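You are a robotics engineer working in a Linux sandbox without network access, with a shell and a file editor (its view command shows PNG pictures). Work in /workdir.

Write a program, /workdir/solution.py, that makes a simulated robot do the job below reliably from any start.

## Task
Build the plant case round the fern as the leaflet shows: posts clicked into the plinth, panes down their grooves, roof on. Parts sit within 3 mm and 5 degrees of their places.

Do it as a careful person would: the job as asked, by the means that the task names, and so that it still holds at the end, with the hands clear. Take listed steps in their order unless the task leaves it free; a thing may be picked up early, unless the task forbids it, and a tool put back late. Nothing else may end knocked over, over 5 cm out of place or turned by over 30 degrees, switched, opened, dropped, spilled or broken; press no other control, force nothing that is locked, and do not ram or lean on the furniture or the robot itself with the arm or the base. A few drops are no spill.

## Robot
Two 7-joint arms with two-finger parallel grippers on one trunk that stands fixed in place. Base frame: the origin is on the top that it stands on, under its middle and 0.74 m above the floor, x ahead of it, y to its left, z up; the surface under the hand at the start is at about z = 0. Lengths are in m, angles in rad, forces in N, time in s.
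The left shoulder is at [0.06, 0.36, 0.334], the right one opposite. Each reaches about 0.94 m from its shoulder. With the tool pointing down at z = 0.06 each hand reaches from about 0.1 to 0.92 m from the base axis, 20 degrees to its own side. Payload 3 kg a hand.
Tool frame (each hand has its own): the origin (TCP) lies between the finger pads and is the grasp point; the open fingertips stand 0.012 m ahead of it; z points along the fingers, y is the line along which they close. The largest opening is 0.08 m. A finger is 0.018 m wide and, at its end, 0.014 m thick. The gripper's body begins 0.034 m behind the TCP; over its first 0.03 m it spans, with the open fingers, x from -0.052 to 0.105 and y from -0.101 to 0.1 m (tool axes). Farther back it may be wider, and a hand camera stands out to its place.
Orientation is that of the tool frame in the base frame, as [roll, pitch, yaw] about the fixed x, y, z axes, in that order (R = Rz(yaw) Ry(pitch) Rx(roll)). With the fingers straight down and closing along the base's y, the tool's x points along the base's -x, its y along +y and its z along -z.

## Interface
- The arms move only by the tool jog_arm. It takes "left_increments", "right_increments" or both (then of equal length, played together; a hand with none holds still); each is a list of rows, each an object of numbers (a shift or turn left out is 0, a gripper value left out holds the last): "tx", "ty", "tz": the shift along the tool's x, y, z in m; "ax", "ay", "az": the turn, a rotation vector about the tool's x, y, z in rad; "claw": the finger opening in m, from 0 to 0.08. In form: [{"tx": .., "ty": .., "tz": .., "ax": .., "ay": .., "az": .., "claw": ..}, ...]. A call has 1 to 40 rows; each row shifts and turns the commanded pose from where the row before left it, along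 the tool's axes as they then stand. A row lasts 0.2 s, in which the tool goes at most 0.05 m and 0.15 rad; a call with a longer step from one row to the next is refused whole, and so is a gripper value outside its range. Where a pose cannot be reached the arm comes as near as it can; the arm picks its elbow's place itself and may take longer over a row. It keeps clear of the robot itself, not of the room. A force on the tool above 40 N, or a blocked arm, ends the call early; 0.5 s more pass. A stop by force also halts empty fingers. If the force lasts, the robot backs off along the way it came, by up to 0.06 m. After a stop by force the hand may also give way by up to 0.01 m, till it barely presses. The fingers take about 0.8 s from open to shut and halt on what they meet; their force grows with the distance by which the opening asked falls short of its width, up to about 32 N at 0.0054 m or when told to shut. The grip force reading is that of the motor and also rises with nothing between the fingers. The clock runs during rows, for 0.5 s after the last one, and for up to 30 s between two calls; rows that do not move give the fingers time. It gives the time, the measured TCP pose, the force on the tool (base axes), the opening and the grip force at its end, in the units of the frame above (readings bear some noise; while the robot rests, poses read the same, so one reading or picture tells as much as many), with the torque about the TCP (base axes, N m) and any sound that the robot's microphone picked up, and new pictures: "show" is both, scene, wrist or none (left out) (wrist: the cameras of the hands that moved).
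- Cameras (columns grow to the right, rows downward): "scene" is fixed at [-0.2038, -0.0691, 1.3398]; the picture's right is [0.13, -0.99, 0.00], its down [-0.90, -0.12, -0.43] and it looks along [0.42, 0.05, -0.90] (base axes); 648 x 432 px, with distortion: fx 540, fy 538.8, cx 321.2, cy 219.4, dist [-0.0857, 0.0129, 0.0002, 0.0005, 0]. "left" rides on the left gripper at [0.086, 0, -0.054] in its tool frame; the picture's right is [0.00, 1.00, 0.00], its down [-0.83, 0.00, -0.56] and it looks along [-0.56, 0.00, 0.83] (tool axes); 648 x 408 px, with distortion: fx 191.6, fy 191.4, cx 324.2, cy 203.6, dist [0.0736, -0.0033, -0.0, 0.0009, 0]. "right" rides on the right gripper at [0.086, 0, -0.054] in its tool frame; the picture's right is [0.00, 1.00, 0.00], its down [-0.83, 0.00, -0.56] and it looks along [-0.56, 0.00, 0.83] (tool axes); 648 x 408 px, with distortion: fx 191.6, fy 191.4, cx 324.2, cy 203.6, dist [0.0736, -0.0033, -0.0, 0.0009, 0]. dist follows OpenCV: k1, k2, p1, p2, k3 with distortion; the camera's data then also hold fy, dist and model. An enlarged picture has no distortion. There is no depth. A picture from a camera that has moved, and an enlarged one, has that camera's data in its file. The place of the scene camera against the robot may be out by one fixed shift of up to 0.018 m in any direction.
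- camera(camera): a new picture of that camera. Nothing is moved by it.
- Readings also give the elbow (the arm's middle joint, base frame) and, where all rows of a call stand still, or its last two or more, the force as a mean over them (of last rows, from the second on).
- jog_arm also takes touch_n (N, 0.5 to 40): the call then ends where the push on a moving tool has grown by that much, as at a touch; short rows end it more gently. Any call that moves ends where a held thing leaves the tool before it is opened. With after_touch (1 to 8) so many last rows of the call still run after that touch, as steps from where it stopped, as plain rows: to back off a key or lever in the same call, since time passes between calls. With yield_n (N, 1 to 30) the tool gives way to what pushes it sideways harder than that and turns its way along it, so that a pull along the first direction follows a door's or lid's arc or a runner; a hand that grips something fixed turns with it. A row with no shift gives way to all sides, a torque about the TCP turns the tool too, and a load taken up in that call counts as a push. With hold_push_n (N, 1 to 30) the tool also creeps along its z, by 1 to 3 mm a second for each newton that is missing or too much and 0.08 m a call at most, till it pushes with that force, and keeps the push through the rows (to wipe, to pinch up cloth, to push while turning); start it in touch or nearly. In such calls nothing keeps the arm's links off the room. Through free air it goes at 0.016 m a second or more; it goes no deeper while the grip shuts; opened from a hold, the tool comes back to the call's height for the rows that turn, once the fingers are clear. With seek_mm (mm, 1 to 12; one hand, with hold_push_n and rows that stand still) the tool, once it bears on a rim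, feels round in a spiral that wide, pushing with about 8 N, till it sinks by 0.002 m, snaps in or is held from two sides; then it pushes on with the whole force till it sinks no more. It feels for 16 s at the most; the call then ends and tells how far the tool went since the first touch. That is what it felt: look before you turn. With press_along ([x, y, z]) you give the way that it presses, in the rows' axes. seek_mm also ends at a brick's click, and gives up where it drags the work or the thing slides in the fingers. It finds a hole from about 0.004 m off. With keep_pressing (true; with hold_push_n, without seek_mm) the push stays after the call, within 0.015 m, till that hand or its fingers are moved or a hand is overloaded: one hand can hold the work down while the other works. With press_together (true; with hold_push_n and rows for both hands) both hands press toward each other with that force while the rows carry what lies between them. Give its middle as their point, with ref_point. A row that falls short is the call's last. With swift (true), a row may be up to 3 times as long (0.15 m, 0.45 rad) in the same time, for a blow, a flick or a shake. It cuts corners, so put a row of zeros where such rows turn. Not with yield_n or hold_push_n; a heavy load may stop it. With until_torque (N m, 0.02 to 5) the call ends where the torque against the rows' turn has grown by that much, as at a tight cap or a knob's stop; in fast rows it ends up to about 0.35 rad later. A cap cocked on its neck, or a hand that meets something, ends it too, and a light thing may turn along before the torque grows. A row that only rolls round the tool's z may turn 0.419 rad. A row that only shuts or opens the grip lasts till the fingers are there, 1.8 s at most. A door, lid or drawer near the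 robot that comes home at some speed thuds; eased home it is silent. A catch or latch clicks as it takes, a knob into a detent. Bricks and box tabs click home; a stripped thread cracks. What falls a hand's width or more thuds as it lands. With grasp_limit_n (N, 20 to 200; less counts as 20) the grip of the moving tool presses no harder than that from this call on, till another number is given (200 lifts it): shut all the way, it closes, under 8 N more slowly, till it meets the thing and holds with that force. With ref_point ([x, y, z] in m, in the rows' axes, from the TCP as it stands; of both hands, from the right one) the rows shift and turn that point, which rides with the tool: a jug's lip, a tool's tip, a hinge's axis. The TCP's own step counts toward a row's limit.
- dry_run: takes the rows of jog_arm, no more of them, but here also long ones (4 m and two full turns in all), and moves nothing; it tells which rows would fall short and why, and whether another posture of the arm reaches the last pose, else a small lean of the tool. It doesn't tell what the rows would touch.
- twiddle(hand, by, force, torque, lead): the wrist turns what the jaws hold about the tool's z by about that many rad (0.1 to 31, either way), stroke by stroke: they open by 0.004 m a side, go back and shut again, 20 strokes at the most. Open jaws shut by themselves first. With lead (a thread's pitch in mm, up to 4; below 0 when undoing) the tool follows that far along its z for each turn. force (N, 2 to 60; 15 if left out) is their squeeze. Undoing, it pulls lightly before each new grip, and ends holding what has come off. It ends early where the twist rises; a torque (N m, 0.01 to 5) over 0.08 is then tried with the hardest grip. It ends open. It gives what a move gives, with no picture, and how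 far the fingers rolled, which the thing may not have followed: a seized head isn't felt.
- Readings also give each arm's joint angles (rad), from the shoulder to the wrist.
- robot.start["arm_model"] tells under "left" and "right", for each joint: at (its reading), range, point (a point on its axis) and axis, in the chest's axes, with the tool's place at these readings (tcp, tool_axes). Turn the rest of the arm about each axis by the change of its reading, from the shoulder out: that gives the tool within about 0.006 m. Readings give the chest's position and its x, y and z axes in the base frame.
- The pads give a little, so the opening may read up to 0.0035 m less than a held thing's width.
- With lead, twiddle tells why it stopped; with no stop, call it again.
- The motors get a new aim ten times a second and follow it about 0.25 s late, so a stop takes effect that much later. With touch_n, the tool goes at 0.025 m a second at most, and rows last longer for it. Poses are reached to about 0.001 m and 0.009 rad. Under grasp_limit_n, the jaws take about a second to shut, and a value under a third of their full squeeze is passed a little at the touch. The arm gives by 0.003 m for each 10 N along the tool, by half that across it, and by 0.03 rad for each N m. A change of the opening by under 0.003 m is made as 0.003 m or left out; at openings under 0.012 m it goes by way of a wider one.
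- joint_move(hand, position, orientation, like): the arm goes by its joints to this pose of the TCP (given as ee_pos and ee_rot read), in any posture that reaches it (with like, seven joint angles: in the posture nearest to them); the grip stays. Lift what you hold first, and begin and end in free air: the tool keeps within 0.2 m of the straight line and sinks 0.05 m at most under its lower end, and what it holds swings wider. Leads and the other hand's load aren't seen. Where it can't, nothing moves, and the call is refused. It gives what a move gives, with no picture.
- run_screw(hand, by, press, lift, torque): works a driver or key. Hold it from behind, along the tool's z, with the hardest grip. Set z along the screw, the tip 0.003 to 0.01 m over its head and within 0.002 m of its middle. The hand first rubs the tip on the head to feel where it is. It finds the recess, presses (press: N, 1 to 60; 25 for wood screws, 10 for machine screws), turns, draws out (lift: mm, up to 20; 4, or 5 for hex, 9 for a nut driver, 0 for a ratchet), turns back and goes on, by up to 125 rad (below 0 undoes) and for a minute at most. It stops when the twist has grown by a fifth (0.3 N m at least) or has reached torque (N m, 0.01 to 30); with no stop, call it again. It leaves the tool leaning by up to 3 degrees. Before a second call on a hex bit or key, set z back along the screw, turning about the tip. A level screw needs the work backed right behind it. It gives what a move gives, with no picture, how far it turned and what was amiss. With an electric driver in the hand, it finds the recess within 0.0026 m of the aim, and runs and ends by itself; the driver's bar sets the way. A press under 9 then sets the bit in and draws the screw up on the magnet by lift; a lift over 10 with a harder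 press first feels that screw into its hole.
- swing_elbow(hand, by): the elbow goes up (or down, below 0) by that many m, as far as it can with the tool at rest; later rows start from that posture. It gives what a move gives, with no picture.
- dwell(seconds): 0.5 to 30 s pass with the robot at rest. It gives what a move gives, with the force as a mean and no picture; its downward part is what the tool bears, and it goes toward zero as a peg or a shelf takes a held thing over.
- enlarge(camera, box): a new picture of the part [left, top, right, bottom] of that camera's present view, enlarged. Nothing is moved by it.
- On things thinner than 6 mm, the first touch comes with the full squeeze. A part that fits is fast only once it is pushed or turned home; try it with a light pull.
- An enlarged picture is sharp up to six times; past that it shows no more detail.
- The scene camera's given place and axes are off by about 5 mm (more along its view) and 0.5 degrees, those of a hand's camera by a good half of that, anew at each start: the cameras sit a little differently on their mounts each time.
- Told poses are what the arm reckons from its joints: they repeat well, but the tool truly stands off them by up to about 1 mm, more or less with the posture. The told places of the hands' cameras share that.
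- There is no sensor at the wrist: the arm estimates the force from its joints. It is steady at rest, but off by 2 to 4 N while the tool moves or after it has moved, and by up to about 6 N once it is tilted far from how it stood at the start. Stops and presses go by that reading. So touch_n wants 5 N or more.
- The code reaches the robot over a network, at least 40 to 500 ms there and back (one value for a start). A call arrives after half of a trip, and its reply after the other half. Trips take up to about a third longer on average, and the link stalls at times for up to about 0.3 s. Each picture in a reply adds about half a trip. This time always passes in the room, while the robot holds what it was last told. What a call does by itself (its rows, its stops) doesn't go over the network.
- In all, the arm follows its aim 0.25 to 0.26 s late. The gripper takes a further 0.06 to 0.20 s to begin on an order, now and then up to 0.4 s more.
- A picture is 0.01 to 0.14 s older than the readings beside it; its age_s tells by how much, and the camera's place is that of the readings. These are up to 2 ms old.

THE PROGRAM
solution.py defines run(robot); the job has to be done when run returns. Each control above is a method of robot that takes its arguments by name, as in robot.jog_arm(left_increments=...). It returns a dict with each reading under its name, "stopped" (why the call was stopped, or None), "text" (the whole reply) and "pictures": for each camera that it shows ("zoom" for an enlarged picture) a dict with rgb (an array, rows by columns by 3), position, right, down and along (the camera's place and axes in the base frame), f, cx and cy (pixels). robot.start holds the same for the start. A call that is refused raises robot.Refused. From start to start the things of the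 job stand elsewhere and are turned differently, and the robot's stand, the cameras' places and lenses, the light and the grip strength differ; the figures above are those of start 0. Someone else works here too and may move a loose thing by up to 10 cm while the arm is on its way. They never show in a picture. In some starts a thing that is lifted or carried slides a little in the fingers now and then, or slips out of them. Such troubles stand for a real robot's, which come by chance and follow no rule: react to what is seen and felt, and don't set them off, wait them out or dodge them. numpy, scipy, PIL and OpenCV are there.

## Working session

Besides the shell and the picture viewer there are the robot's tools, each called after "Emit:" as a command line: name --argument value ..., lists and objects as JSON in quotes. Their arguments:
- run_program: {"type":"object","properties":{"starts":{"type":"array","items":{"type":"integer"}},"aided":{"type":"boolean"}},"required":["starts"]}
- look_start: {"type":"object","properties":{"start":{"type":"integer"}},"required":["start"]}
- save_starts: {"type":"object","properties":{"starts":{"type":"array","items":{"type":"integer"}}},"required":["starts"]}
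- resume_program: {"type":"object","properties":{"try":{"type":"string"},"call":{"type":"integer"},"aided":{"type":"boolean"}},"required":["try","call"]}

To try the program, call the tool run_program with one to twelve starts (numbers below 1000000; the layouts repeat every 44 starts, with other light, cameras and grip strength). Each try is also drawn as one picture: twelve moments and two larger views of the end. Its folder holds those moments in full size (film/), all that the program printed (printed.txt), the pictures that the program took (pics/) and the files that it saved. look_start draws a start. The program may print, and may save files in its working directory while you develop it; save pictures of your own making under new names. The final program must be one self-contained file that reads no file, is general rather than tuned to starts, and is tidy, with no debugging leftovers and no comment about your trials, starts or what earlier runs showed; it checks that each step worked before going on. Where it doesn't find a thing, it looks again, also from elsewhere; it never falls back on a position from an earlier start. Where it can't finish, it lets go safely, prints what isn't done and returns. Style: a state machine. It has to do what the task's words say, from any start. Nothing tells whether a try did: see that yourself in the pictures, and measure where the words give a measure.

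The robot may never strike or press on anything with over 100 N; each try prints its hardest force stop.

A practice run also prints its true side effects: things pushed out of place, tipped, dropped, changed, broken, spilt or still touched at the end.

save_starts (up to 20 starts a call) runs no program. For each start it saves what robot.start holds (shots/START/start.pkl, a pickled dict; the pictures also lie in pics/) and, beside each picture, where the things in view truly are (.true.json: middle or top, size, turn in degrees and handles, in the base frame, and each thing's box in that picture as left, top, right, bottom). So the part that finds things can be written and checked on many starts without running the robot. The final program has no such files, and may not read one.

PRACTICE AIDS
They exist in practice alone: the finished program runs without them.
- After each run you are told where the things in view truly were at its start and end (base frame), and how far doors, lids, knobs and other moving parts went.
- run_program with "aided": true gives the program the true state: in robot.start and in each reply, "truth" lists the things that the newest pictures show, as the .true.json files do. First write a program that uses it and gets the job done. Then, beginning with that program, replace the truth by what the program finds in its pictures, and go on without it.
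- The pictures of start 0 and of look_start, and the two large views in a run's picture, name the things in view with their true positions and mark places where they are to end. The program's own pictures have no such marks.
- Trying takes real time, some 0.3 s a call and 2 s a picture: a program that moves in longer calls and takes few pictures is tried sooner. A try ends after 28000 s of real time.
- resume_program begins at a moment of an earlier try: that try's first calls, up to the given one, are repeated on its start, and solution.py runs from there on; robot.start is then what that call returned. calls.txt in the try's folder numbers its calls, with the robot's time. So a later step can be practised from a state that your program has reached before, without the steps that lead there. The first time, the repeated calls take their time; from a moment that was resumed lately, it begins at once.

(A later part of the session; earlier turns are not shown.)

```bash
cd /workdir; cat dev/m0_head.py dev/m1_motion.py
```

```text
"""Builds the plant case round the fern: fern, four posts, long panes, short panes, roof."""
from dataclasses import dataclass
from itertools import product

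import cv2
import numpy as np
from scipy.spatial.transform import Rotation

UP = np.array([0.0, 0.0, 1.0])
EX, EY, EZ = np.eye(3)
DEG = np.pi / 180


class Trouble(Exception):
    """A step did not work; the state machine looks again and tries anew."""


# ---------------------------------------------------------------- frames

def turn(vector):
    return Rotation.from_rotvec(vector).as_matrix()


def turn_of(matrix):
    return Rotation.from_matrix(matrix).as_rotvec()


def frame(position=(0, 0, 0), rotation=np.eye(3)):
    out = np.eye(4)
    out[:3, :3], out[:3, 3] = rotation, position
    return out


def upright(position, yaw=0.0):
    return frame(position, turn(UP * yaw))


def shifted(pose, by):
    return frame(pose[:3, 3] + by, pose[:3, :3])


def carry(pose, points):
    return np.asarray(points) @ pose[:3, :3].T + pose[:3, 3]


def inverse(pose):
    return frame(-pose[:3, :3].T @ pose[:3, 3], pose[:3, :3].T)


def between(a, b, share):
    spin = turn_of(b[:3, :3] @ a[:3, :3].T)
    return frame(a[:3, 3] + share * (b[:3, 3] - a[:3, 3]), turn(spin * share) @ a[:3, :3])


def gap(a, b):
    """Distance and angle between two poses."""
    return np.linalg.norm(a[:3, 3] - b[:3, 3]), np.linalg.norm(turn_of(a[:3, :3] @ b[:3, :3].T))


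def yaw_of(pose):
    return np.arctan2(pose[1, 0], pose[0, 0])


def lean_of(pose):
    return np.arccos(np.clip(pose[2, 2], -1, 1))


def unit(vector):
    return vector / np.linalg.norm(vector, axis=-1, keepdims=True)


def wrap(angle, period=2 * np.pi):
    return (angle + period / 2) % period - period / 2


def hand_down(position, yaw=0.0, tilt=0.0):
    """Fingers down, closing along y turned by yaw; a tilt lifts the camera's side."""
    return frame(position, turn(UP * yaw) @ np.diag([-1.0, 1.0, -1.0]) @ turn(EY * tilt))


# ---------------------------------------------------------------- kinematics and planning

SIDE_LIMIT = 0.62       # the arms keep within this of the middle, on either side
FRONT_LIMIT = 0.68
JOINT_MARGIN = np.array([0.06, 0.06, 0.06, 0.03, 0.06, 0.06, 0.06])
HOME = np.array([0.0, -0.5, 0.0, 2.3, 0.0, 1.3, 0.0])
PARKED = np.array([0.0, -0.7, 0.0, 1.7, 0.0, 1.5, 0.0])
NO_LOAD = np.zeros((0, 4))
BOARD = 0.009


def block(pose, half, top, bottom=0.0, radius=0.0):
    """An upright obstacle: a rectangle, rounded by a radius, between two heights."""
    return [pose[0, 3], pose[1, 3], yaw_of(pose), half[0], half[1], radius, bottom, top]


CAMERA_MAST = [block(frame(), (0.09, 0.035), 0.13, radius=0.02), block(frame([-0.06, 0, 0]), (0.04, 0.015), 0.4, radius=0.02),
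               block(frame([-0.13, 0, 0]), (0.06, 0.015), 1.0, radius=0.02), block(frame(), (0.2, 0.15), 1.4, 1.0)]


def block_distance(points, blocks):
    """Distance of points (..., 3) from the nearest of the blocks."""
    x, y, yaw, half_x, half_y, radius, bottom, top = np.array(blocks).T
    dx, dy, z = points[..., :1] - x, points[..., 1:2] - y, points[..., 2:]
    along = np.abs(dx * np.cos(yaw) + dy * np.sin(yaw)) - half_x
    across = np.abs(dy * np.cos(yaw) - dx * np.sin(yaw)) - half_y
    side = np.hypot(np.maximum(along, 0), np.maximum(across, 0)) - radius
    height = np.maximum(z - top, bottom - z)
    inside = np.minimum(np.maximum(side + np.minimum(np.maximum(along, across), 0), height), 0)
    return (np.hypot(np.maximum(side, 0), np.maximum(height, 0)) + inside).min(-1)


def hand_balls(opening):
    """Balls (x, y, z, radius) in the tool frame that cover the gripper."""
    balls = [(0, y, z, 0.025) for y in np.linspace(-0.08, 0.08, 7) for z in (-0.056, -0.09, -0.125)]
    balls += [(x, y, -0.042, 0.009) for x in (-0.012, 0.012) for y in np.linspace(-0.094, 0.094, 11)]
    balls += [(0.086, 0, -0.06, 0.022), (0.05, 0, -0.08, 0.014), (-0.037, 0, -0.072, 0.025), (0, 0, -0.145, 0.048)]
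    for side in (-1, 1):
        balls += [(0, side * (opening / 2 + 0.006), 0.003, 0.010), (0, side * (opening / 2 + 0.015), -0.02, 0.014)]
    return np.array(balls)


class Chain:
    """Kinematics of one arm, for many postures at once."""

    def __init__(self, start, hand):
        model = start["arm_model"][hand]
        chest = frame(start["chest position"], np.array(start["chest axes"]).T)
        self.zero = np.array(model["at"])
        self.low, self.high = np.array(model["range"]).T + [JOINT_MARGIN, -JOINT_MARGIN]
        self.points = carry(chest, model["point"])
        self.axes = unit(np.array(model["axis"]) @ chest[:3, :3].T)
        self.tool = frame(carry(chest, model["tcp"]), turn(turn_of(chest[:3, :3] @ np.array(model["tool_axes"]).T)))
        self.skew = np.array([np.cross(np.eye(3), axis) for axis in self.axes])
        shoulder, _, upper, elbow, wrist, _, flange = self.points
        forearm = self.axes[4] * np.sign(self.axes[4] @ (wrist - elbow))
        balls = [(2, shoulder + share * (upper - shoulder), 0.065) for share in (0.55, 0.8)]
        balls += [(2, elbow + side * 0.05 * self.axes[3], 0.07) for side in (-1, 1)]
        balls += [(4, wrist - back * forearm, 0.065) for back in (0.36, 0.28, 0.2)]
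        balls += [(4, wrist - back * forearm + side * 0.06 * self.axes[5], 0.055)
                  for back in (0.12, 0.0) for side in (-1, 1)]
        balls += [(5, wrist, 0.06), (5, flange, 0.06), (5, flange - 0.035 * self.tool[:3, 2], 0.05)]
        self.ball_link, self.ball_at, self.ball_radius = (np.array(column) for column in zip(*balls))
        self.column = block(frame(shoulder), (0, 0), shoulder[2] + 0.07, radius=0.101)

    def links(self, q):
        """How each link is turned and shifted against the model's own posture."""
        rot, shift = np.eye(3)[None], np.zeros((1, 3))
        rots, shifts = [], []
        for k, skew in enumerate(self.skew):
            angle = (q[:, k] - self.zero[k])[:, None, None]
            joint = np.eye(3) + np.sin(angle) * skew + (1 - np.cos(angle)) * (skew @ skew)
            shift = shift + (rot @ (self.points[k] - joint @ self.points[k])[..., None])[..., 0]
            rot = rot @ joint
            rots.append(rot)
            shifts.append(shift)
        return np.stack(rots, 1), np.stack(shifts, 1)

    def forward(self, q):
        """Tool poses and Jacobians."""
        rots, shifts = self.links(q)
        poses = np.tile(np.eye(4), (len(q), 1, 1))
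        poses[:, :3, :3] = rots[:, 6] @ self.tool[:3, :3]
        poses[:, :3, 3] = rots[:, 6] @ self.tool[:3, 3] + shifts[:, 6]
        axes = (rots @ self.axes[..., None])[..., 0]
        levers = poses[:, None, :3, 3] - (rots @ self.points[..., None])[..., 0] - shifts
        return poses, np.concatenate([np.cross(axes, levers), axes], 2).transpose(0, 2, 1)

    def pose(self, q):
        return self.forward(q[None])[0][0]

    def solve(self, q, goals, rounds, bounded=True):
        """Least joint motion from q to the goals: the postures, and which of them got there."""
        q = q.copy()
        for _ in range(rounds + 1):
            poses, jacobian = self.forward(q)
            error = np.hstack([goals[..., :3, 3] - poses[:, :3, 3],
                               turn_of(goals[..., :3, :3] @ poses[:, :3, :3].transpose(0, 2, 1))])
            step = self.least_step(jacobian, error)
            if bounded:
                free = ~(((q <= self.low) & (step < 0)) | ((q >= self.high) & (step > 0)))
                step = self.least_step(jacobian * free[:, None], error)
            q += step / np.maximum(1, np.abs(step).max(1, keepdims=True) / 0.5)
            if bounded:
                q = np.clip(q, self.low, self.high)
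        return q, np.linalg.norm(error, axis=1) < 1e-3

    @staticmethod
    def least_step(jacobian, error):
        transposed = jacobian.transpose(0, 2, 1)
        return (transposed @ np.linalg.solve(jacobian @ transposed + 1e-4 * np.eye(6), error[..., None]))[..., 0]

    def balls(self, q, on_tool):
        """Middles (postures, balls, 3) and radii of the arm's balls, then of those on the tool."""
        link = np.r_[self.ball_link, np.full(len(on_tool), 6)]
        at = np.vstack([self.ball_at, carry(self.tool, on_tool[:, :3])])
        rots, shifts = self.links(q)
        return (rots[:, link] @ at[..., None])[..., 0] + shifts[:, link], np.r_[self.ball_radius, on_tool[:, 3]]

    def slack(self, q):
        return np.minimum(q - self.low, self.high - q)


class Arm:
    """One arm: its readings, its planned ways through the room, and its grip."""

    def __init__(self, job, hand):
        self.job, self.hand = job, hand
        self.chain = Chain(job.reply, hand)
        self.aim = self.pose            # the commanded pose
        self.mount = np.eye(4)          # how the camera truly sits, against its told place
        self.load = NO_LOAD
        self.random = np.random.default_rng(0)

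    @property
    def pose(self):
        reply = self.job.reply
        return frame(reply[self.hand + "_ee_pos"], Rotation.from_euler("xyz", reply[self.hand + "_ee_rot"]).as_matrix())

    @property
    def posture(self):
        return np.array(self.job.reply[self.hand + "_joint angles"])

    @property
    def opening(self):
        return self.job.reply[self.hand + "_opening"]

    def clearance(self, q, blocks, opening=None, load=None, their_posture=None):
        """For each posture, the least free space round the arm, the hand and what it holds."""
        other = self.job.other(self)
        tool = np.vstack([hand_balls(self.opening if opening is None else opening), self.load if load is None else load])
        at, radius = self.chain.balls(q, tool)
        links = len(self.chain.ball_link)
        free = np.minimum(block_distance(at, blocks + CAMERA_MAST + [other.chain.column]), at[..., 2] - BOARD)
        free = np.minimum(free, np.minimum(SIDE_LIMIT + self.outward(at[..., 1]), FRONT_LIMIT - at[..., 0]))
        free[:, 7:] = np.minimum(free[:, 7:], block_distance(at[:, 7:], [self.chain.column]))
        free -= radius
        free[:, :links] -= 0.01
        their_posture = other.posture if their_posture is None else their_posture
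        their_at, their_radius = other.chain.balls(their_posture[None], hand_balls(0.08)[[1, 10, 19, -8]] + [0, 0, 0, 0.04])
        coarse = np.r_[np.arange(links), links + np.array([1, 10, 19, 43]), len(radius) - 1]
        apart = np.linalg.norm(at[:, coarse, None] - their_at, axis=-1) - radius[coarse, None] - their_radius
        folded = np.linalg.norm(at[:, coarse[11:], None] - at[:, None, :2], axis=-1) - radius[coarse[11:], None] - radius[:2]
        return np.minimum(free.min(1), np.minimum(apart.min((1, 2)) - 0.03, folded.min((1, 2))))

    def room_at(self, goal, blocks):
        """The free space round the arm once the tool has moved straight to a pose nearby."""
        q, good = self.chain.solve(self.posture[None], goal[None], 8, bounded=False)
        return self.clearance(q, blocks)[0] if good[0] and self.chain.slack(q).min() > 0 else -1.0

    @staticmethod
    def outward(y):
        """The wall stands on the right; the left has a little more room."""
        return np.minimum(y, 0.1 - y)

    def postures(self, ways, blocks, opening=None, load=None, near=None, tries=24):
        """For each way (tool poses joined by straight moves): the cost and the best posture at its last pose."""
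        count = len(ways)
        seeds = HOME + self.random.normal(size=(count, tries, 7)) * [0.6, 0.4, 0.8, 0.3, 1.0, 0.4, 1.5]
        near = self.posture if near is None else near
        seeds[:, 0] = near
        owner = np.repeat(np.arange(count), tries)
        q, good = self.chain.solve(np.clip(seeds.reshape(-1, 7), self.chain.low, self.chain.high),
                                   np.array([way[0] for way in ways])[owner], 30)
        q, owner = q[good], owner[good]
        strain, free = np.zeros(len(q)), np.ones(len(q))
        stages = [(0, 0.0)] + [(leg, share) for leg in range(1, len(ways[0])) for share in (0.25, 0.5, 0.75, 1.0)]
        for leg, share in stages:
            if not len(q):
                break
            if leg:
                goals = np.array([between(way[leg - 1], way[leg], share) for way in ways])
                q, good = self.chain.solve(q, goals[owner], 3, bounded=False)
                free[~good] = -1
            slack = self.chain.slack(q)
            strain = np.maximum(strain, (np.maximum(0, 1 - slack / [0.4, 0.3, 0.4, 0.15, 0.4, 0.3, 0.4]) ** 2).sum(1))
            free = np.minimum(free, self.clearance(q, blocks, opening, load, PARKED))
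            keep = (free > 0.002) & (slack.min(1) > -0.005)
            q, owner, strain, free = q[keep], owner[keep], strain[keep], free[keep]
        cost = (1.5 * strain + 3 * np.maximum(0, 1 - free / 0.025) ** 2 + 0.15 * np.linalg.norm(q - near, axis=1)
                + 0.3 * np.linalg.norm((q - HOME)[:, [0, 2, 4]], axis=1))
        costs, best = np.full(count, np.inf), np.zeros((count, 7))
        for k in np.argsort(-cost):
            costs[owner[k]], best[owner[k]] = cost[k], q[k]
        return costs, best

    def choose(self, ways, blocks, extra=0.0, **how):
        """The cheapest of the ways: its index and the posture at its last pose."""
        for tries in (24, 96):
            costs, best = self.postures(ways, blocks, tries=tries, **how)
            k = int(np.argmin(costs + extra))
            if np.isfinite(costs[k]):
                return k, best[k]
        raise Trouble("the %s arm has no free posture for this" % self.hand)

    def route(self, goal, blocks):
        """Postures to go through, straight in the joints, that keep the arm and its load clear."""
        start = self.posture
        ends = self.clearance(np.array([start, goal]), blocks)

        def free(a, b, need_a, need_b):
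            share = np.linspace(0, 1, int(np.abs(b - a).max() / 0.05) + 3)
            need = np.minimum(0.02, np.minimum(need_a + 0.1 * share, need_b + 0.1 * (1 - share)))
            return all((self.clearance(a + share[part, None] * (b - a), blocks) > need[part]).all()
                       for part in (slice(2, None, 5), slice(None)) if len(share[part]))

        need = np.minimum(ends, 0.02) - 0.003
        if free(start, goal, *need):
            return [goal]
        for spread in (0.15, 0.3, 0.5, 0.8):
            vias = start + self.random.uniform(0.15, 0.85, (120, 1)) * (goal - start)
            vias += self.random.normal(size=vias.shape) * spread + np.array([0, -0.7, 0, -0.7, 0, 0.3, 0]) * spread
            vias = np.clip(vias, self.chain.low + 0.1, self.chain.high - 0.1)
            vias = vias[self.clearance(vias, blocks) > 0.03]
            length = np.linalg.norm(vias - start, axis=1) + np.linalg.norm(vias - goal, axis=1)
            for via in vias[np.argsort(length)[:40]]:
                if free(start, via, need[0], 0.02) and free(via, goal, 0.02, need[1]):
                    return [via, goal]
        raise Trouble("the %s arm has no free way" % self.hand)

    def travel(self, goal, blocks):
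        """Goes to a posture along a checked route, in pieces in which the tool keeps near a straight line."""
        for end in self.route(goal, blocks):
            start = self.posture
            pieces = 1
            while not self.nearly_straight(start, end, pieces):
                pieces += 1
            for k in range(1, pieces + 1):
                self.swing(start + (end - start) * k / pieces)

    def swing(self, q):
        """One joint move. A refused one is made in halves, and a short one in rows."""
        start, pose = self.posture, self.chain.pose(q)
        try:
            stopped = self.job.call("joint_move", hand=self.hand, position=pose[:3, 3].tolist(), like=q.tolist(),
                                    orientation=Rotation.from_matrix(pose[:3, :3]).as_euler("xyz").tolist())["stopped"]
            self.aim = pose
        except self.job.robot.Refused:
            if np.abs(q - start).max() < 0.35:
                stopped = not self.move(pose)
            else:
                self.swing((start + q) / 2)
                if np.abs(q - self.posture).max() < 0.9 * np.abs(q - start).max():
                    return self.swing(q)
                stopped = True
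        if stopped or gap(self.pose, pose)[0] > 0.01:
            self.aim = self.pose
            raise Trouble("the %s arm was stopped on its way" % self.hand)

    def nearly_straight(self, start, end, pieces):
        share = np.linspace(0, 1, 2 * pieces + 1)[:, None]
        path = self.chain.forward(start + share * (end - start))[0][:, :3, 3]
        bulge = path[1::2] - (path[:-1:2] + path[2::2]) / 2
        return np.linalg.norm(bulge, axis=1).max() < 0.12 and bulge[:, 2].min() > -0.03

    def jog(self, rows, **how):
        return self.job.call("jog_arm", **{self.hand + "_increments": rows}, **how)

    def move(self, goal, step=0.03, **how):
        """Moves the tool straight to a pose; tells whether it got there."""
        start = self.aim
        distance, angle = gap(start, goal)
        count = int(min(40, max(1, np.ceil(distance / step), np.ceil(angle / 0.12))))
        rows = []
        for k in range(count):
            change = inverse(between(start, goal, k / count)) @ between(start, goal, (k + 1) / count)
            values = np.r_[change[:3, 3], turn_of(change[:3, :3])].round(6)
            rows.append(dict(zip(("tx", "ty", "tz", "ax", "ay", "az"), values.tolist())))
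        self.aim = goal
        stopped = self.jog(rows, **how)["stopped"]
        if stopped:
            line = goal[:3, 3] - start[:3, 3]
            self.aim = between(start, goal, (self.pose - start)[:3, 3] @ line / max(line @ line, 1e-8))
        distance, angle = gap(self.pose, self.aim)
        if distance > 0.006 or angle > 0.05:
            self.aim = self.pose
            return False
        return not stopped

    def lift(self, height, step=0.02, **how):
        return self.move(shifted(self.aim, UP * height), step, **how)

    def steer(self, held, target):
        """Brings a pose that rides with the tool to a target. The joints stick, so tiny turns are left out."""
        spin = target[:3, :3] @ (self.pose @ held)[:3, :3].T
        if np.linalg.norm(turn_of(spin)) > 0.007:
            self.move(frame(target[:3, 3], spin @ (self.aim @ held)[:3, :3]) @ inverse(held), 0.02)
        self.move(frame(target[:3, 3] - self.pose[:3, :3] @ held[:3, 3], self.aim[:3, :3]), 0.02)

    def grip(self, opening, squeeze=200):
        self.jog([{"claw": float(opening)}], grasp_limit_n=squeeze)
        return self.opening
```

```bash
cd /workdir; cat dev/m2_vision.py
```

```text
# ---------------------------------------------------------------- shapes

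class Shape:
    """What a thing looks like: straight edges, round sides, and the convex solids that hide what is behind them."""

    def __init__(self):
        self.edges, self.rounds, self.solids = np.zeros((0, 2, 3)), [], []

    def line(self, points):
        points = np.array(points, float)
        self.edges = np.vstack([self.edges, np.stack([points[:-1], points[1:]], 1)])

    def square(self, x, y, half_x, half_y, z):
        self.line([(x + a * half_x, y + b * half_y, z) for a, b in CORNERS + CORNERS[:1]])

    def circle(self, radius, z):
        angle = np.linspace(0, 2 * np.pi, 37)
        self.line(np.c_[radius * np.cos(angle), radius * np.sin(angle), np.full(37, z)])

    def box(self, x, y, half_x, half_y, bottom, top, edges=True):
        self.solids.append((np.vstack([np.eye(3), -np.eye(3)]),
                            np.array([x + half_x, y + half_y, top, half_x - x, half_y - y, -bottom])))
        if edges:
            self.square(x, y, half_x, half_y, bottom)
            self.square(x, y, half_x, half_y, top)
            for a, b in CORNERS:
                self.line([(x + a * half_x, y + b * half_y, z) for z in (bottom, top)])

    def drum(self, bottom, low_radius, top, high_radius, edges=True):
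        angle = np.arange(16) * np.pi / 8
        slope = (high_radius - low_radius) / (top - bottom)
        self.solids.append((np.vstack([np.c_[np.cos(angle), np.sin(angle), np.full(16, -slope)], EZ, -EZ]),
                            np.r_[np.full(16, 0.98 * low_radius - slope * bottom), top, -bottom]))
        if edges:
            self.circle(low_radius, bottom)
            self.circle(high_radius, top)
            self.rod(EZ * bottom, EZ * top, low_radius, high_radius)

    def rod(self, a, b, radius_a, radius_b):
        self.rounds.append((np.array(a), np.array(b), radius_a, radius_b))

    def add(self, other, pose, edges=True):
        """Takes in another shape at a pose; without its edges it only hides."""
        for normals, offsets in other.solids:
            normals = normals @ pose[:3, :3].T
            self.solids.append((normals, offsets + normals @ pose[:3, 3]))
        if edges:
            self.edges = np.vstack([self.edges, carry(pose, other.edges)])

    def outline(self, eye):
        """All edges, with the outlines that the round sides have from there."""
        edges = [self.edges]
        for a, b, radius_a, radius_b in self.rounds:
            axis = unit(b - a)
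            height = (eye - a) @ axis
            out = eye - a - height * axis
            cosine = (radius_a + (radius_b - radius_a) * height / np.linalg.norm(b - a)) / np.linalg.norm(out)
            for side in (-1, 1) if abs(cosine) < 0.95 else ():
                radial = cosine * unit(out) + side * np.sqrt(1 - cosine ** 2) * np.cross(axis, unit(out))
                edges.append([[a + radius_a * radial, b + radius_b * radial]])
        return np.vstack(edges)

    def hides(self, eye, points):
        hidden = np.zeros(len(points), bool)
        for normals, offsets in self.solids:
            room, rate = offsets - 0.0003 - points @ normals.T, (eye - points) @ normals.T + 1e-12
            cut = room / rate
            hidden |= np.where(rate < 0, cut, 0).max(1) < np.where(rate > 0, cut, 1).min(1)
        return hidden


CORNERS = [(1, 1), (-1, 1), (-1, -1), (1, -1)]
PLINTH_HALF, PLINTH_TOP, RING_TOP = (0.0966, 0.0766), 0.022, 0.0296
SOCKET = np.array([0.08, 0.06])
POST_HEIGHT, PEG_HEIGHT, PANE_HEIGHT = 0.150, 0.015, 0.131
ROOF_HALF = (0.0937, 0.0737)


def plinth_shape():
    shape = Shape()
    shape.box(0, 0, *PLINTH_HALF, 0, PLINTH_TOP - 0.0002)
    for corner in CORNERS:
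        shape.square(*SOCKET * corner, 0.0062, 0.0062, PLINTH_TOP)
    for radius in (0.0254, 0.0292):
        shape.circle(radius, RING_TOP)
    return shape


def fern_shape():
    shape = Shape()
    shape.drum(0, 0.0238, 0.0367, 0.0261, edges=False)
    shape.circle(0.0238, 0)
    shape.rod(EZ * 0, EZ * 0.0367, 0.0238, 0.0261)
    shape.drum(0.0367, 0.0274, 0.0502, 0.0275)
    shape.circle(0.0244, 0.0502)
    shape.drum(0.058, 0.018, 0.098, 0.018, edges=False)
    return shape


def post_shape():
    """Four bars round a core, on a peg; their bevels make them look a little short and thin."""
    shape = Shape()
    shape.box(0, 0, 0.0055, 0.0055, 0, PEG_HEIGHT)
    shape.box(0, 0, 0.0045, 0.0045, PEG_HEIGHT, 0.149, edges=False)
    for a, b in CORNERS:
        shape.box(0.00585 * a, 0.00585 * b, 0.00295, 0.00295, 0.0153, 0.149)
    for quarter in range(4):
        shape.line(carry(upright((0, 0, 0.149), quarter * 90 * DEG), [(0.0045, -0.0025, 0), (0.0045, 0.0025, 0)]))
    return shape


def pane_shape(half):
    shape = Shape()
    shape.box(0, 0, half - 0.0073, 0.0039, 0.1175, 0.1301)
    for side in (-1, 1):
        shape.box(side * (half - 0.0041), 0, 0.0038, 0.0017, 0, 0.1304)
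    return shape


def roof_shape():
    shape = Shape()
    shape.box(0, 0, *ROOF_HALF, 0, 0.011)
    for a, b in CORNERS:
        shape.rod((0.0857 * a, 0.0657 * b, 0.0121), (0.028 * a, 0, 0.0485), 0.002, 0.002)
    for side in (-1, 1):
        shape.line([(x, 0.0039 * side, 0.049) for x in (-0.026, 0.026)])
    shape.drum(0.056, 0.011, 0.076, 0.011, edges=False)
    return shape


def gripper_shape(opening):
    shape = Shape()
    shape.box(0, 0, 0.023, 0.11, -0.15, -0.031, edges=False)
    for side in (-1, 1):
        shape.box(0, side * (opening / 2 + 0.007), 0.0115, 0.0085, -0.04, 0.0135, edges=False)
        shape.box(0, side * (opening / 2 + 0.014), 0.013, 0.012, -0.04, -0.006, edges=False)
        shape.box(0, side * (opening / 2 + 0.017), 0.013, 0.015, -0.04, -0.018, edges=False)
    return shape


class Body:
    """A shape at a pose: in the base frame, or in the tool's if it is held. Doubt: of the shift, then of the turn."""

    def __init__(self, shape, pose, doubt=None, held=False):
        self.shape, self.pose, self.doubt, self.held = shape, pose, doubt, held
        self.support = self.seen = 0.0


# ---------------------------------------------------------------- pictures

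def nudge(change, pivot=np.zeros(3)):
    """The small motion (shift, turn) about a pivot, as a pose."""
    rotation = turn(change[3:])
    return frame(change[:3] + pivot - rotation @ pivot, rotation)


def motion_rates(levers):
    """How points at these levers move with a small shift and turn: (points, 3, 6)."""
    return np.concatenate([np.tile(np.eye(3), (len(levers), 1, 1)),
                           np.cross(np.eye(3), levers[:, None]).transpose(0, 2, 1)], 2)


def pick_pixels(image, pixels):
    pixels = np.asarray(pixels, np.float32)
    return cv2.remap(image, pixels[..., 0], pixels[..., 1], cv2.INTER_LINEAR)


class View:
    """A picture of a hand's camera, with the tool's pose and opening at that time."""

    def __init__(self, picture, arm):
        self.rgb, self.arm = picture["rgb"].astype(np.float32), arm
        self.tool, self.gripper = arm.pose, gripper_shape(arm.opening)
        axes = np.array([picture["right"], picture["down"], picture["along"]]).T
        self.told = frame(picture["position"], turn(turn_of(axes)))
        self.focal = np.array([picture["f"], picture.get("fy") or picture["f"]])
        self.centre = np.array([picture["cx"], picture["cy"]]) - 0.5
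        self.lens = np.zeros(5) if picture.get("dist") is None else np.array(picture["dist"])
        self.size = np.array(self.rgb.shape[1::-1])
        smooth = cv2.GaussianBlur(self.rgb, (0, 0), 0.9)
        slope = cv2.Scharr(smooth, -1, 1, 0) / 32 + 1j * cv2.Scharr(smooth, -1, 0, 1) / 32
        double = (slope ** 2).mean(2)
        self.grain = 0.8 + 2.5 * np.sqrt(np.median(np.abs(double)))
        self.contrast = np.dstack([double.real, double.imag]).astype(np.float32)
        self.edginess = self.contrast / (np.abs(double) + (1.5 * self.grain) ** 2)[..., None].astype(np.float32)

    @property
    def camera(self):
        return self.told @ self.arm.mount

    def pixels(self, points):
        """Where points, given in the camera's frame, show in the picture."""
        x, y = np.moveaxis(points[..., :2] / np.maximum(points[..., 2:], 1e-3), -1, 0)
        k1, k2, p1, p2, k3 = self.lens
        square = np.minimum(x * x + y * y, 6)
        gain = 1 + square * (k1 + square * (k2 + square * k3))
        return np.stack([x * gain + 2 * p1 * x * y + p2 * (square + 2 * x * x),
                         y * gain + 2 * p2 * x * y + p1 * (square + 2 * y * y)], -1) * self.focal + self.centre

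    def covers(self, pixels, margin=4):
        return ((pixels > margin) & (pixels < self.size - 1 - margin)).all(-1)


# ---------------------------------------------------------------- fitting shapes to pictures

MOUNT_UNKNOWN = np.array([0.003] * 3 + [0.006] * 3)
MOUNT_KNOWN = np.array([0.0002] * 3 + [0.001] * 3)
STANCE_DOUBT = np.array([0.0005] * 3 + [0.001] * 3)


class Trace:
    """The visible edge points of one body in one view, and how they move with the unknowns of a fit."""

    def __init__(self, fit, view, body):
        self.view, self.body = view, body
        camera, pose = fit.camera(view), fit.placed(view, body)
        local = inverse(camera) @ pose
        edges = body.shape.outline(inverse(local)[:3, 3])
        ends = carry(local, edges)
        length = np.linalg.norm(np.diff(view.pixels(ends), axis=1)[:, 0], axis=1)
        counts = np.clip(length / 5, 1, 150).astype(int)
        edge = np.repeat(np.arange(len(edges)), counts)
        share = (np.arange(len(edge)) - np.repeat(np.cumsum(counts) - counts, counts) + 0.5) / counts[edge]
        points = ends[edge, 0] + share[:, None] * (ends[edge, 1] - ends[edge, 0])
        keep = view.covers(view.pixels(points)) & (points[:, 2] > 0.02)
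        for shape, place in [(view.gripper, view.tool)] + [(b.shape, fit.placed(view, b)) for b in fit.bodies + fit.others]:
            back = inverse(place) @ camera
            keep[keep] = ~shape.hides(back[:3, 3], carry(back, points[keep]))
        points, edge = points[keep], edge[keep]
        self.pixels = view.pixels(points)
        lens = np.stack([view.pixels(points + 1e-5 * axis) - self.pixels for axis in np.eye(3)], 2) / 1e-5
        along = (lens @ unit(ends[edge, 1] - ends[edge, 0])[..., None])[..., 0]
        self.normals = unit(along[:, ::-1] * [1, -1] + 1e-9)
        self.double = np.c_[self.normals[:, 0] ** 2 - self.normals[:, 1] ** 2, 2 * self.normals.prod(1)]
        self.scale = np.linalg.norm((self.normals[:, None] @ lens)[:, 0], axis=1)
        self.sigma = np.hypot(0.4, 0.00022 * self.scale)
        shown = np.bincount(edge, minlength=len(edges))[edge]
        self.weight = np.minimum(length / counts, 5)[edge] / 30 / np.sqrt(np.maximum(1, shown / 6))
        self.rates = np.zeros((len(points), 2, fit.state.size))
        self.rates[..., :6] = -lens @ motion_rates(points)
        parent = view.tool if body.held else np.eye(4)
        moved = [(fit.slot[body], parent, fit.pivot(body))]
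        for slot, axes, pivot in moved + ([] if body.held else [(fit.slot[view], parent, view.tool[:3, 3])]):
            to_camera = inverse(camera) @ axes
            levers = carry(inverse(to_camera), points) - pivot
            self.rates[..., 6 * slot:6 * slot + 6] = lens @ to_camera[:3, :3] @ motion_rates(levers)

    def scores(self, changes, blur):
        """How well the edges lie on the picture's after each of the changes."""
        some = slice(None, None, 1 + len(self.pixels) // 250)
        image = cv2.GaussianBlur(self.view.edginess, (0, 0), float(np.clip(blur * np.median(self.scale), 0.5, 12)))
        pixels = self.pixels[some] + np.moveaxis(self.rates[some] @ changes.T, 2, 0)
        return (pick_pixels(image, pixels) * self.double[some]).sum(2) @ self.weight[some] * some.step

    def match(self, change, reach):
        """For each point: the way along its normal to the nearest edge in the picture, and how sure that is."""
        steps = np.linspace(-1, 1, 25)[None] * (reach * self.sigma[:, None] + 0.8)
        start = self.pixels + self.rates @ change
        spots = start[:, None] + steps[..., None] * self.normals[:, None]
        power = (pick_pixels(self.view.contrast, spots) * self.double[:, None]).sum(2)
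        strength = np.sqrt(np.maximum(power, 0))
        before, middle, after = strength[:, :-2], strength[:, 1:-1], strength[:, 2:]
        sure = middle ** 2 / (middle ** 2 + (1.5 * self.view.grain) ** 2) * ((middle > before) & (middle >= after))
        best = np.argmax(sure * np.sqrt(middle) * np.exp(-2.5 * np.linspace(-1, 1, 25)[1:-1] ** 2), 1)
        rows = np.arange(len(best))
        a, b, c = before[rows, best], middle[rows, best], after[rows, best]
        fine = np.clip(0.5 * (a - c) / np.minimum(a - 2 * b + c, -1e-6), -0.5, 0.5) * (steps[:, 1] - steps[:, 0])
        return steps[rows, best + 1] + fine + ((start - self.pixels) * self.normals).sum(1), sure[rows, best]


class Fit:
    """Lays bodies onto the edges in views of one hand. The camera's mount and the arm's true stance give a little."""

    def __init__(self, views, bodies, others=(), mount_doubt=MOUNT_KNOWN):
        self.views, self.bodies, self.others = views, list(bodies), list(others)
        self.slot, doubts = {}, [mount_doubt]
        for k, view in enumerate(views):
            if k == 0 or gap(view.tool, views[k - 1].tool)[0] > 0.03:
                doubts.append(STANCE_DOUBT)
            self.slot[view] = len(doubts) - 1
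        for body in self.bodies:
            self.slot[body] = len(doubts)
            doubts.append(np.maximum(body.doubt, 1e-6))
        self.doubt = np.concatenate(doubts)
        self.state = np.zeros(len(self.doubt))
        self.random = np.random.default_rng(0)

    def part(self, key):
        return self.state.reshape(-1, 6)[self.slot[key]] if key in self.slot else np.zeros(6)

    @property
    def mount_change(self):
        return nudge(self.state[:6])

    def camera(self, view):
        return view.camera @ self.mount_change

    def pivot(self, body):
        middle = np.zeros(3) if body.held else carry(body.pose, body.shape.edges.mean((0, 1)))
        return middle + self.part(body)[:3]

    def own(self, body):
        return nudge(self.part(body), self.pivot(body) - self.part(body)[:3]) @ body.pose

    def placed(self, view, body):
        """The body's pose in the base frame, as the arm reckons it in this view."""
        return (view.tool if body.held else nudge(self.part(view), view.tool[:3, 3])) @ self.own(body)

    def traces(self):
        traces = [Trace(self, view, body) for view in self.views for body in self.bodies]
        return [trace for trace in traces if len(trace.pixels) > 3]

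    def search(self, traces):
        """The change of the unknowns, within their doubts, that lays these traces best onto edges."""
        spread = np.median(np.concatenate([np.linalg.norm(t.rates * self.doubt, axis=(1, 2)) / t.scale for t in traces]))
        best = np.zeros((1, len(self.doubt)))
        for width, keep in ((1.2, 24), (0.3, 8), (0.1, 1)):
            draws = self.random.normal(size=(2400 // len(best), len(best), len(self.doubt))) * width
            draws[0] = 0
            draws = (best + draws).reshape(-1, len(self.doubt))
            score = sum(trace.scores(draws * self.doubt, spread * width / 7) for trace in traces)
            best = draws[np.argsort(-score * np.exp(-0.002 * (draws ** 2).sum(1)))[:keep]]
        return best[0] * self.doubt

    def solve(self, traces, matches, change):
        """Robust least squares for the change of the unknowns."""
        rates = np.vstack([(t.normals[:, None] @ t.rates)[:, 0] / t.sigma[:, None] for t in traces]) * self.doubt
        wanted = np.concatenate([way / t.sigma for t, (way, _) in zip(traces, matches)])
        weight = np.concatenate([t.weight * sure for t, (_, sure) in zip(traces, matches)])
        miss = np.zeros(len(wanted)) if change is None else wanted
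        for _ in range(6):
            weighted = rates.T * (weight / (1 + miss ** 2 / 2))
            normal = weighted @ rates + np.eye(len(self.doubt))
            step = np.linalg.solve(normal, weighted @ wanted - self.state / self.doubt)
            miss = wanted - rates @ step
        self.state += step * self.doubt

    def run(self):
        """Moves the bodies to where the last view shows them, and notes how much of their edges was found."""
        traces = self.traces()
        if traces:
            groups = {}
            for trace in traces:
                groups.setdefault((trace.body, self.slot[trace.view]), []).append(trace)
            changes = {key: self.search(group) for key, group in groups.items()}
            self.solve(traces, [t.match(changes[t.body, self.slot[t.view]], 4) for t in traces], None)
        still = np.zeros(len(self.state))
        for reach in (5, 3.5, 3):
            traces = self.traces()
            if traces:
                self.solve(traces, [trace.match(still, reach) for trace in traces], still)
        traces = self.traces()
        poses = [self.own(body) if body.held else self.placed(self.views[-1], body) for body in self.bodies]
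        for body, pose in zip(self.bodies, poses):
            found = body.seen = 0.0
            for trace in traces:
                if trace.body is body:
                    way, sure = trace.match(still, 3)
                    found += trace.weight @ (sure * np.exp(-(way / trace.sigma) ** 2 / 4))
                    body.seen += trace.weight.sum()
            body.pose, body.support = pose, found / max(body.seen, 1.0)
        self.last = traces
        return self
```

```bash
cd /workdir; cat dev/m2b_find.py dev/m3_parts.py
```

```text
# ---------------------------------------------------------------- finding things by their colours

GREEN, CLAY, LEAF, BRASS, WARM, DARK, PAPER, WEIGHT = range(8)
CELL = 0.003
CARVE = 0.1             # green counts by its harmonic mean, so one view that misses it carves it away
BENCH = np.array([[-0.12, -0.72], [0.78, 0.75]])


def ramp(value, low, high):
    return np.clip((value - low) / (high - low), 0, 1)


def colour_layers(view):
    """How much each pixel looks like each material, times what the pixel counts for."""
    level = np.log(cv2.GaussianBlur(view.rgb, (0, 0), 0.7) + 10)
    level -= np.median(level[::4, ::4].reshape(-1, 3), 0)
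    red, blue, light = level[..., 0] - level[..., 1], level[..., 2] - level[..., 1], level[..., 1]
    grid = np.mgrid[2:view.size[0]:4, 2:view.size[1]:4].T
    rays = cv2.undistortPoints(((grid - view.centre) / view.focal).reshape(-1, 1, 2), np.eye(3), view.lens)[:, 0]
    camera = inverse(view.tool) @ view.camera
    free = ~view.gripper.hides(camera[:3, 3], carry(camera, np.c_[rays, np.ones(len(rays))]))
    weight = cv2.resize(cv2.erode(free.reshape(grid.shape[:2]).astype(np.float32), None), tuple(view.size))
    layers = [ramp(-red - 0.65 * blue - 0.14 * np.minimum(light, 0), 0.07, 0.17) * ramp(blue, -0.45, -0.3),
              ramp(red, 0.22, 0.34) * ramp(blue, -0.6, -0.4),
              ramp(-red, 0.1, 0.25) * ramp(-blue, 0.2, 0.35),
              ramp(-blue, 0.3, 0.55) * ramp(red, -0.05, 0.05),
              ramp(red - blue, -0.08, 0.25),
              ramp(-light, 0.3, 1.0),
              ramp(light - cv2.GaussianBlur(light, (0, 0), 25), 0.0, 0.2) * ramp(red - blue, 0.25, 0.15),
              np.ones_like(red)]
    layers = np.dstack(layers).astype(np.float32)
    layers[..., GREEN] = 1 / (layers[..., GREEN] + CARVE)
    return layers * weight[..., None]


class Survey:
    """Several wide views, projected onto level sheets above the bench, on which things are sought by their marks."""

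    def __init__(self, views):
        self.views, self.layers, self.sheets = views, [colour_layers(view) for view in views], {}
        self.grid = np.moveaxis(np.mgrid[BENCH[0, 0]:BENCH[1, 0]:CELL, BENCH[0, 1]:BENCH[1, 1]:CELL], 0, 2)

    def sheet(self, level):
        if level not in self.sheets:
            points = np.dstack([self.grid, np.full(self.grid.shape[:2], level * 0.005)]).astype(np.float32)
            total = 0
            for view, layers in zip(self.views, self.layers):
                local = carry(inverse(view.camera).astype(np.float32), points)
                pixels = view.pixels(local)
                nearness = (0.3 / np.linalg.norm(local, axis=2, keepdims=True)) ** 2
                total = total + np.dstack([pick_pixels(half, pixels) for half in np.dsplit(layers, 2)]) * nearness
            sheet = np.moveaxis(total / (total[..., WEIGHT:] + 0.03), 2, 0).astype(np.float32, order="C")
            sheet[GREEN] = 1 / (sheet[GREEN] + (1 - sheet[WEIGHT]) * 2) - CARVE
            self.sheets[level] = sheet
        return self.sheets[level]

    def find(self, marks, rests, count=1, apart=0.03, taken=()):
        """The best (score, pose) pairs for marks (x, y, z, material, weight) among the rests, anywhere on the bench."""
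        border = 45
        rows, columns = np.array(self.grid.shape[:2]) - 2 * border
        best, which = np.full((rows, columns), -np.inf, np.float32), np.zeros((rows, columns), int)
        for k, rest in enumerate(rests):
            score = np.zeros((rows, columns), np.float32)
            for (x, y, z), (material, weight) in zip(carry(rest, marks[:, :3]), marks[:, 3:]):
                i, j = border + round(x / CELL), border + round(y / CELL)
                sheet = self.sheet(round(z / 0.005))[int(material)]
                score += np.float32(weight) * sheet[i:i + rows, j:j + columns]
            which[score > best] = k
            best = np.maximum(best, score)
        places = np.dstack([self.grid[border:-border, border:-border], np.zeros((rows, columns))])
        if len(taken):
            best[block_distance(places + 0.001 * UP, taken) <= 0] = -np.inf
        found = []
        for _ in range(count):
            at = np.unravel_index(np.argmax(best), best.shape)
            found.append((best[at] / np.maximum(marks[:, 4], 0).sum(), shifted(rests[which[at]], places[at])))
            best[np.linalg.norm(places - places[at], axis=2) < apart] = -np.inf
        return found


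def spots(material, weight, points):
    """Marks at these points that share one weight."""
    return np.array([(*point, material, weight / len(points)) for point in points])


def round_about(radius, z, count=8, x=0.0, y=0.0):
    return [(x + radius * np.cos(a), y + radius * np.sin(a), z) for a in np.arange(count) * 2 * np.pi / count]


def turned(rest, period, step):
    return [upright((0, 0, 0), yaw * DEG) @ rest for yaw in np.arange(0, period, step)]


PLINTH_MARKS = np.vstack([
    spots(WARM, 1, round_about(0.0273, 0.029, 12)),
    spots(WARM, -1, round_about(0.04, PLINTH_TOP) + [(0.06 * a, 0.045 * b, PLINTH_TOP) for a, b in CORNERS]),
    spots(DARK, 1, [(*SOCKET * corner, PLINTH_TOP) for corner in CORNERS]),
    spots(DARK, -1, [(*(SOCKET - back) * corner, PLINTH_TOP) for corner in CORNERS for back in 0.016 * np.eye(2)])])
FERN_MARKS = np.vstack([
    spots(CLAY, 2, [point for z in (0.008, 0.022, 0.036) for point in round_about(0.016, z, 6)]),
    spots(CLAY, -1.5, round_about(0.04, 0.025) + [(0, 0, -0.02), (0, 0, 0.075)]),
    spots(LEAF, 1, [(0, 0, z) for z in (0.07, 0.08, 0.09)])])
POST_MARKS = np.vstack([
    spots(GREEN, 1, [(0, 0, z) for z in (0.03, 0.06, 0.09, 0.12)]),
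    spots(GREEN, 1, round_about(0.006, 0.148, 4)),
    spots(GREEN, -1.5, round_about(0.021, 0.148) + round_about(0.021, 0.1, 4) + [(0, 0, 0.175)])])
ROOF_MARKS = np.vstack([
    spots(GREEN, 2, [(x, 0.067 * b, 0.011) for x in np.linspace(-0.085, 0.085, 5) for b in (-1, 1)]
          + [(0.087 * a, y, 0.011) for y in (-0.035, 0, 0.035) for a in (-1, 1)]),
    spots(GREEN, -2, [(x, y * b, 0.011) for x in (-0.05, 0, 0.05) for y in (0.045, 0.084) for b in (-1, 1)]
          + [(x * a, y, 0.011) for y in (-0.03, 0.03) for x in (0.062, 0.104) for a in (-1, 1)]),
    spots(BRASS, 1, round_about(0.004, 0.066, 4))])
LEAFLET_HALF, LEAFLET_SLOPE, LEAFLET_TOP = 0.21, 0.51, 0.265
LEAFLET_MARKS = np.vstack([
    spots(PAPER, 1, [(0.004, y, 0.008) for y in np.linspace(-0.13, 0.13, 9)]),
    spots(PAPER, -1, [(-0.012, y, 0.0) for y in np.linspace(-0.13, 0.13, 9)])])


def pane_marks(half):
    rail = np.linspace(-half + 0.01, half - 0.01, 7)
    return np.vstack([
        spots(GREEN, 1, [(x, 0, 0.127) for x in rail]),
        spots(GREEN, 1, [(side * (half - 0.005), 0, z) for side in (-1, 1) for z in (0.04, 0.07, 0.1)]),
        spots(GREEN, -0.7, [(x, y, 0.131) for x in rail[1::2] for y in (-0.013, 0.013)]),
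        spots(GREEN, -0.7, [(side * (half + 0.008), 0, z) for side in (-1, 1) for z in (0.1, 0.127)]),
        spots(GREEN, -0.3, [(x, 0, 0.07) for x in rail[2:5]])])


# ---------------------------------------------------------------- the parts

@dataclass(eq=False)
class Grip:
    pose: np.ndarray    # of the tool, in the part's frame
    width: float        # of what the fingers hold
    cost: float = 0.0
    squeeze: float = 200


@dataclass(eq=False)
class Kind:
    """A kind of part. Its frame has the origin under its middle and z along its height."""
    name: str
    shape: Shape
    size: tuple         # half length, half width, height
    period: int         # degrees about z after which it is the same again
    marks: np.ndarray
    rests: list         # the ways in which it may stand or lie
    least_score: float
    grips: list
    opening: float      # of the fingers round it
    seats: list         # in the plinth's frame
    depth: float        # how far it sinks into a seat
    vantage: tuple = (0.0, 0.006)       # how far back from a seat's mouth, and how far over it, both are seen well
    spare_grips: list = ()      # grips with which it can only be laid aside
    asides: list = ()           # where it is then laid, in the plinth's frame

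    @property
    def corners(self):
        x, y, z = self.size
        return np.array(list(product((-x, x), (-y, y), (0, z))))

    @property
    def balls(self):
        """Middles of balls of BALL radius that fill it."""
        x, y, z = self.size
        spans = [np.linspace(-half, half, 1 + int(np.ceil(half / 0.014))) for half in np.maximum(np.array([x, y, z / 2]) - 0.01, 0)]
        return np.array(list(product(*spans))) + UP * z / 2


BALL = 0.016
LYING = turn(EY * 90 * DEG)
FERN = Kind(
    "fern", fern_shape(), (0.0275, 0.0275, 0.101), 15, FERN_MARKS,
    rests=[frame(UP * 0.004)] + turned(frame(UP * 0.028, LYING), 360, 15), least_score=0.5,
    grips=[Grip(hand_down(UP * 0.042, 0, tilt * DEG), 0.0542, cost) for tilt, cost in ((65, 0.0), (61, 1.5), (72, 2.0))]
    + [Grip(hand_down(UP * height, 0, tilt * DEG), 0.049, 12, squeeze=20)       # gently from above, where the pot is hemmed in
       for height, tilt in ((0.076, 0), (0.081, 22))],
    opening=0.074, seats=[frame(UP * PLINTH_TOP)], depth=0.0076,
    spare_grips=[Grip(hand_down(UP * height, 0, tilt * DEG) @ upright((0, 0, 0), roll), width, cost)
                 for height, width, cost in ((0.042, 0.0542, 0.0), (0.02, 0.0495, 1.0)) for tilt in (100, 128) for roll in (0, np.pi)],
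    asides=[upright((0.062 * a, -0.048 * b, PLINTH_TOP + 0.0275), b * 90 * DEG) @ frame(rotation=LYING) for a, b in CORNERS])
POST = Kind(
    "post", post_shape(), (0.009, 0.009, POST_HEIGHT), 90, POST_MARKS, rests=[frame(UP * 0.012)], least_score=0.5,
    grips=[Grip(hand_down(UP * 0.135, 0, tilt * DEG), 0.018, cost) for tilt, cost in ((25, 0.0), (45, 0.5), (0, 0.5))],
    opening=0.04, seats=[frame([*SOCKET * corner, PLINTH_TOP - PEG_HEIGHT]) for corner in CORNERS], depth=PEG_HEIGHT)
LONG_PANE, SHORT_PANE = (Kind(
    name, pane_shape(half), (half, 0.004, PANE_HEIGHT), 180, pane_marks(half),
    rests=turned(frame(UP * BOARD), 180, 5), least_score=score, grips=[Grip(hand_down(UP * 0.123), 0.008)], opening=0.03,
    seats=[upright((side * x, side * y, PLINTH_TOP), yaw) for side in (1, -1)], depth=POST_HEIGHT - PEG_HEIGHT,
    vantage=(0.009, 0.015))
    for name, half, score, x, y, yaw in (("long pane", 0.0745, 0.62, 0, SOCKET[1], 0), ("short pane", 0.0545, 0.5, SOCKET[0], 0, 90 * DEG)))
ROOF = Kind(
    "roof", roof_shape(), (*ROOF_HALF, 0.076), 180, ROOF_MARKS, rests=turned(frame(UP * BOARD), 180, 4), least_score=0.55,
    grips=[Grip(hand_down(UP * 0.066, 90 * DEG), 0.022)],       # the camera then sees past its long side
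    opening=0.05, seats=[frame(UP * POST_HEIGHT)], depth=0.007, vantage=(0.035, 0.015))
PANES = (LONG_PANE, SHORT_PANE)
KINDS = [FERN, POST, LONG_PANE, SHORT_PANE, ROOF]       # in the leaflet's order


def room_taken(kind, pose, margin=0.0):
    """The upright block round a part."""
    level = upright(pose[:3, 3] * [1, 1, 0], np.arctan2(*pose[1::-1, np.argmin(np.abs(pose[2, ::2])) * 2]))
    corners = carry(inverse(level) @ pose, kind.corners)
    low, high = corners.min(0), corners.max(0)
    return block(level @ frame((low + high) / 2), (high - low)[:2] / 2, high[2], radius=margin)


def doubt(across, up, lean, spin):
    return np.array([across, across, up, lean * DEG, lean * DEG, spin * DEG])


def nearest_turn(kind, pose, like):
    """Of the poses in which the part looks as it does at this one, the one that is nearest to another."""
    twist = yaw_of(inverse(pose) @ like)
    return pose @ upright((0, 0, 0), twist if kind is FERN else twist - wrap(twist, kind.period * DEG))


def standoff(tool):
    """From where the hand comes to a grip, and where it goes from it: from the side if it lies that flat."""
    return tool @ frame(-EZ * 0.06) if lean_of(tool) < 125 * DEG else shifted(tool, UP * 0.07)


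@dataclass
class Way:
    """How the hand gets to a part at a pose, and away with it; or back the other way."""
    cost: float
    index: int = 0              # which of the poses it serves
    pose: np.ndarray = None     # of the part, turned as the grip needs it
    posture: np.ndarray = None  # where the way begins


def best_way(arm, kind, grip, poses, blocks, placing, extra=None, **how):
    """The cheapest way for an arm to take a part from one of the poses, or to put it there."""
    options = [(k, pose @ upright((0, 0, 0), yaw * DEG)) for k, pose in enumerate(poses) for yaw in range(0, 360, kind.period)]
    options = [(k, pose) for k, pose in options if (pose @ grip)[2, 2] < 0.1 and abs((pose @ grip)[2, 1]) < 0.55]
    if not options:
        return Way(np.inf)
    rise = UP * (kind.depth + 0.03 if placing else 0.05)
    ways = [[shifted(pose @ grip, rise), pose @ grip, standoff(pose @ grip)] for _, pose in options]
    costs, postures = arm.postures([way[::-1] for way in ways] if placing else ways, blocks, kind.opening, NO_LOAD, **how)
    costs += [10 * abs(way[1][2, 1]) + (extra[k] if extra else 0) for way, (k, _) in zip(ways, options)]
    best = np.argmin(costs)
    return Way(costs[best], *options[best], postures[best])


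class Part(Body):
    def __init__(self, kind, pose):
        super().__init__(kind.shape, pose)
        self.kind, self.seat = kind, None
```

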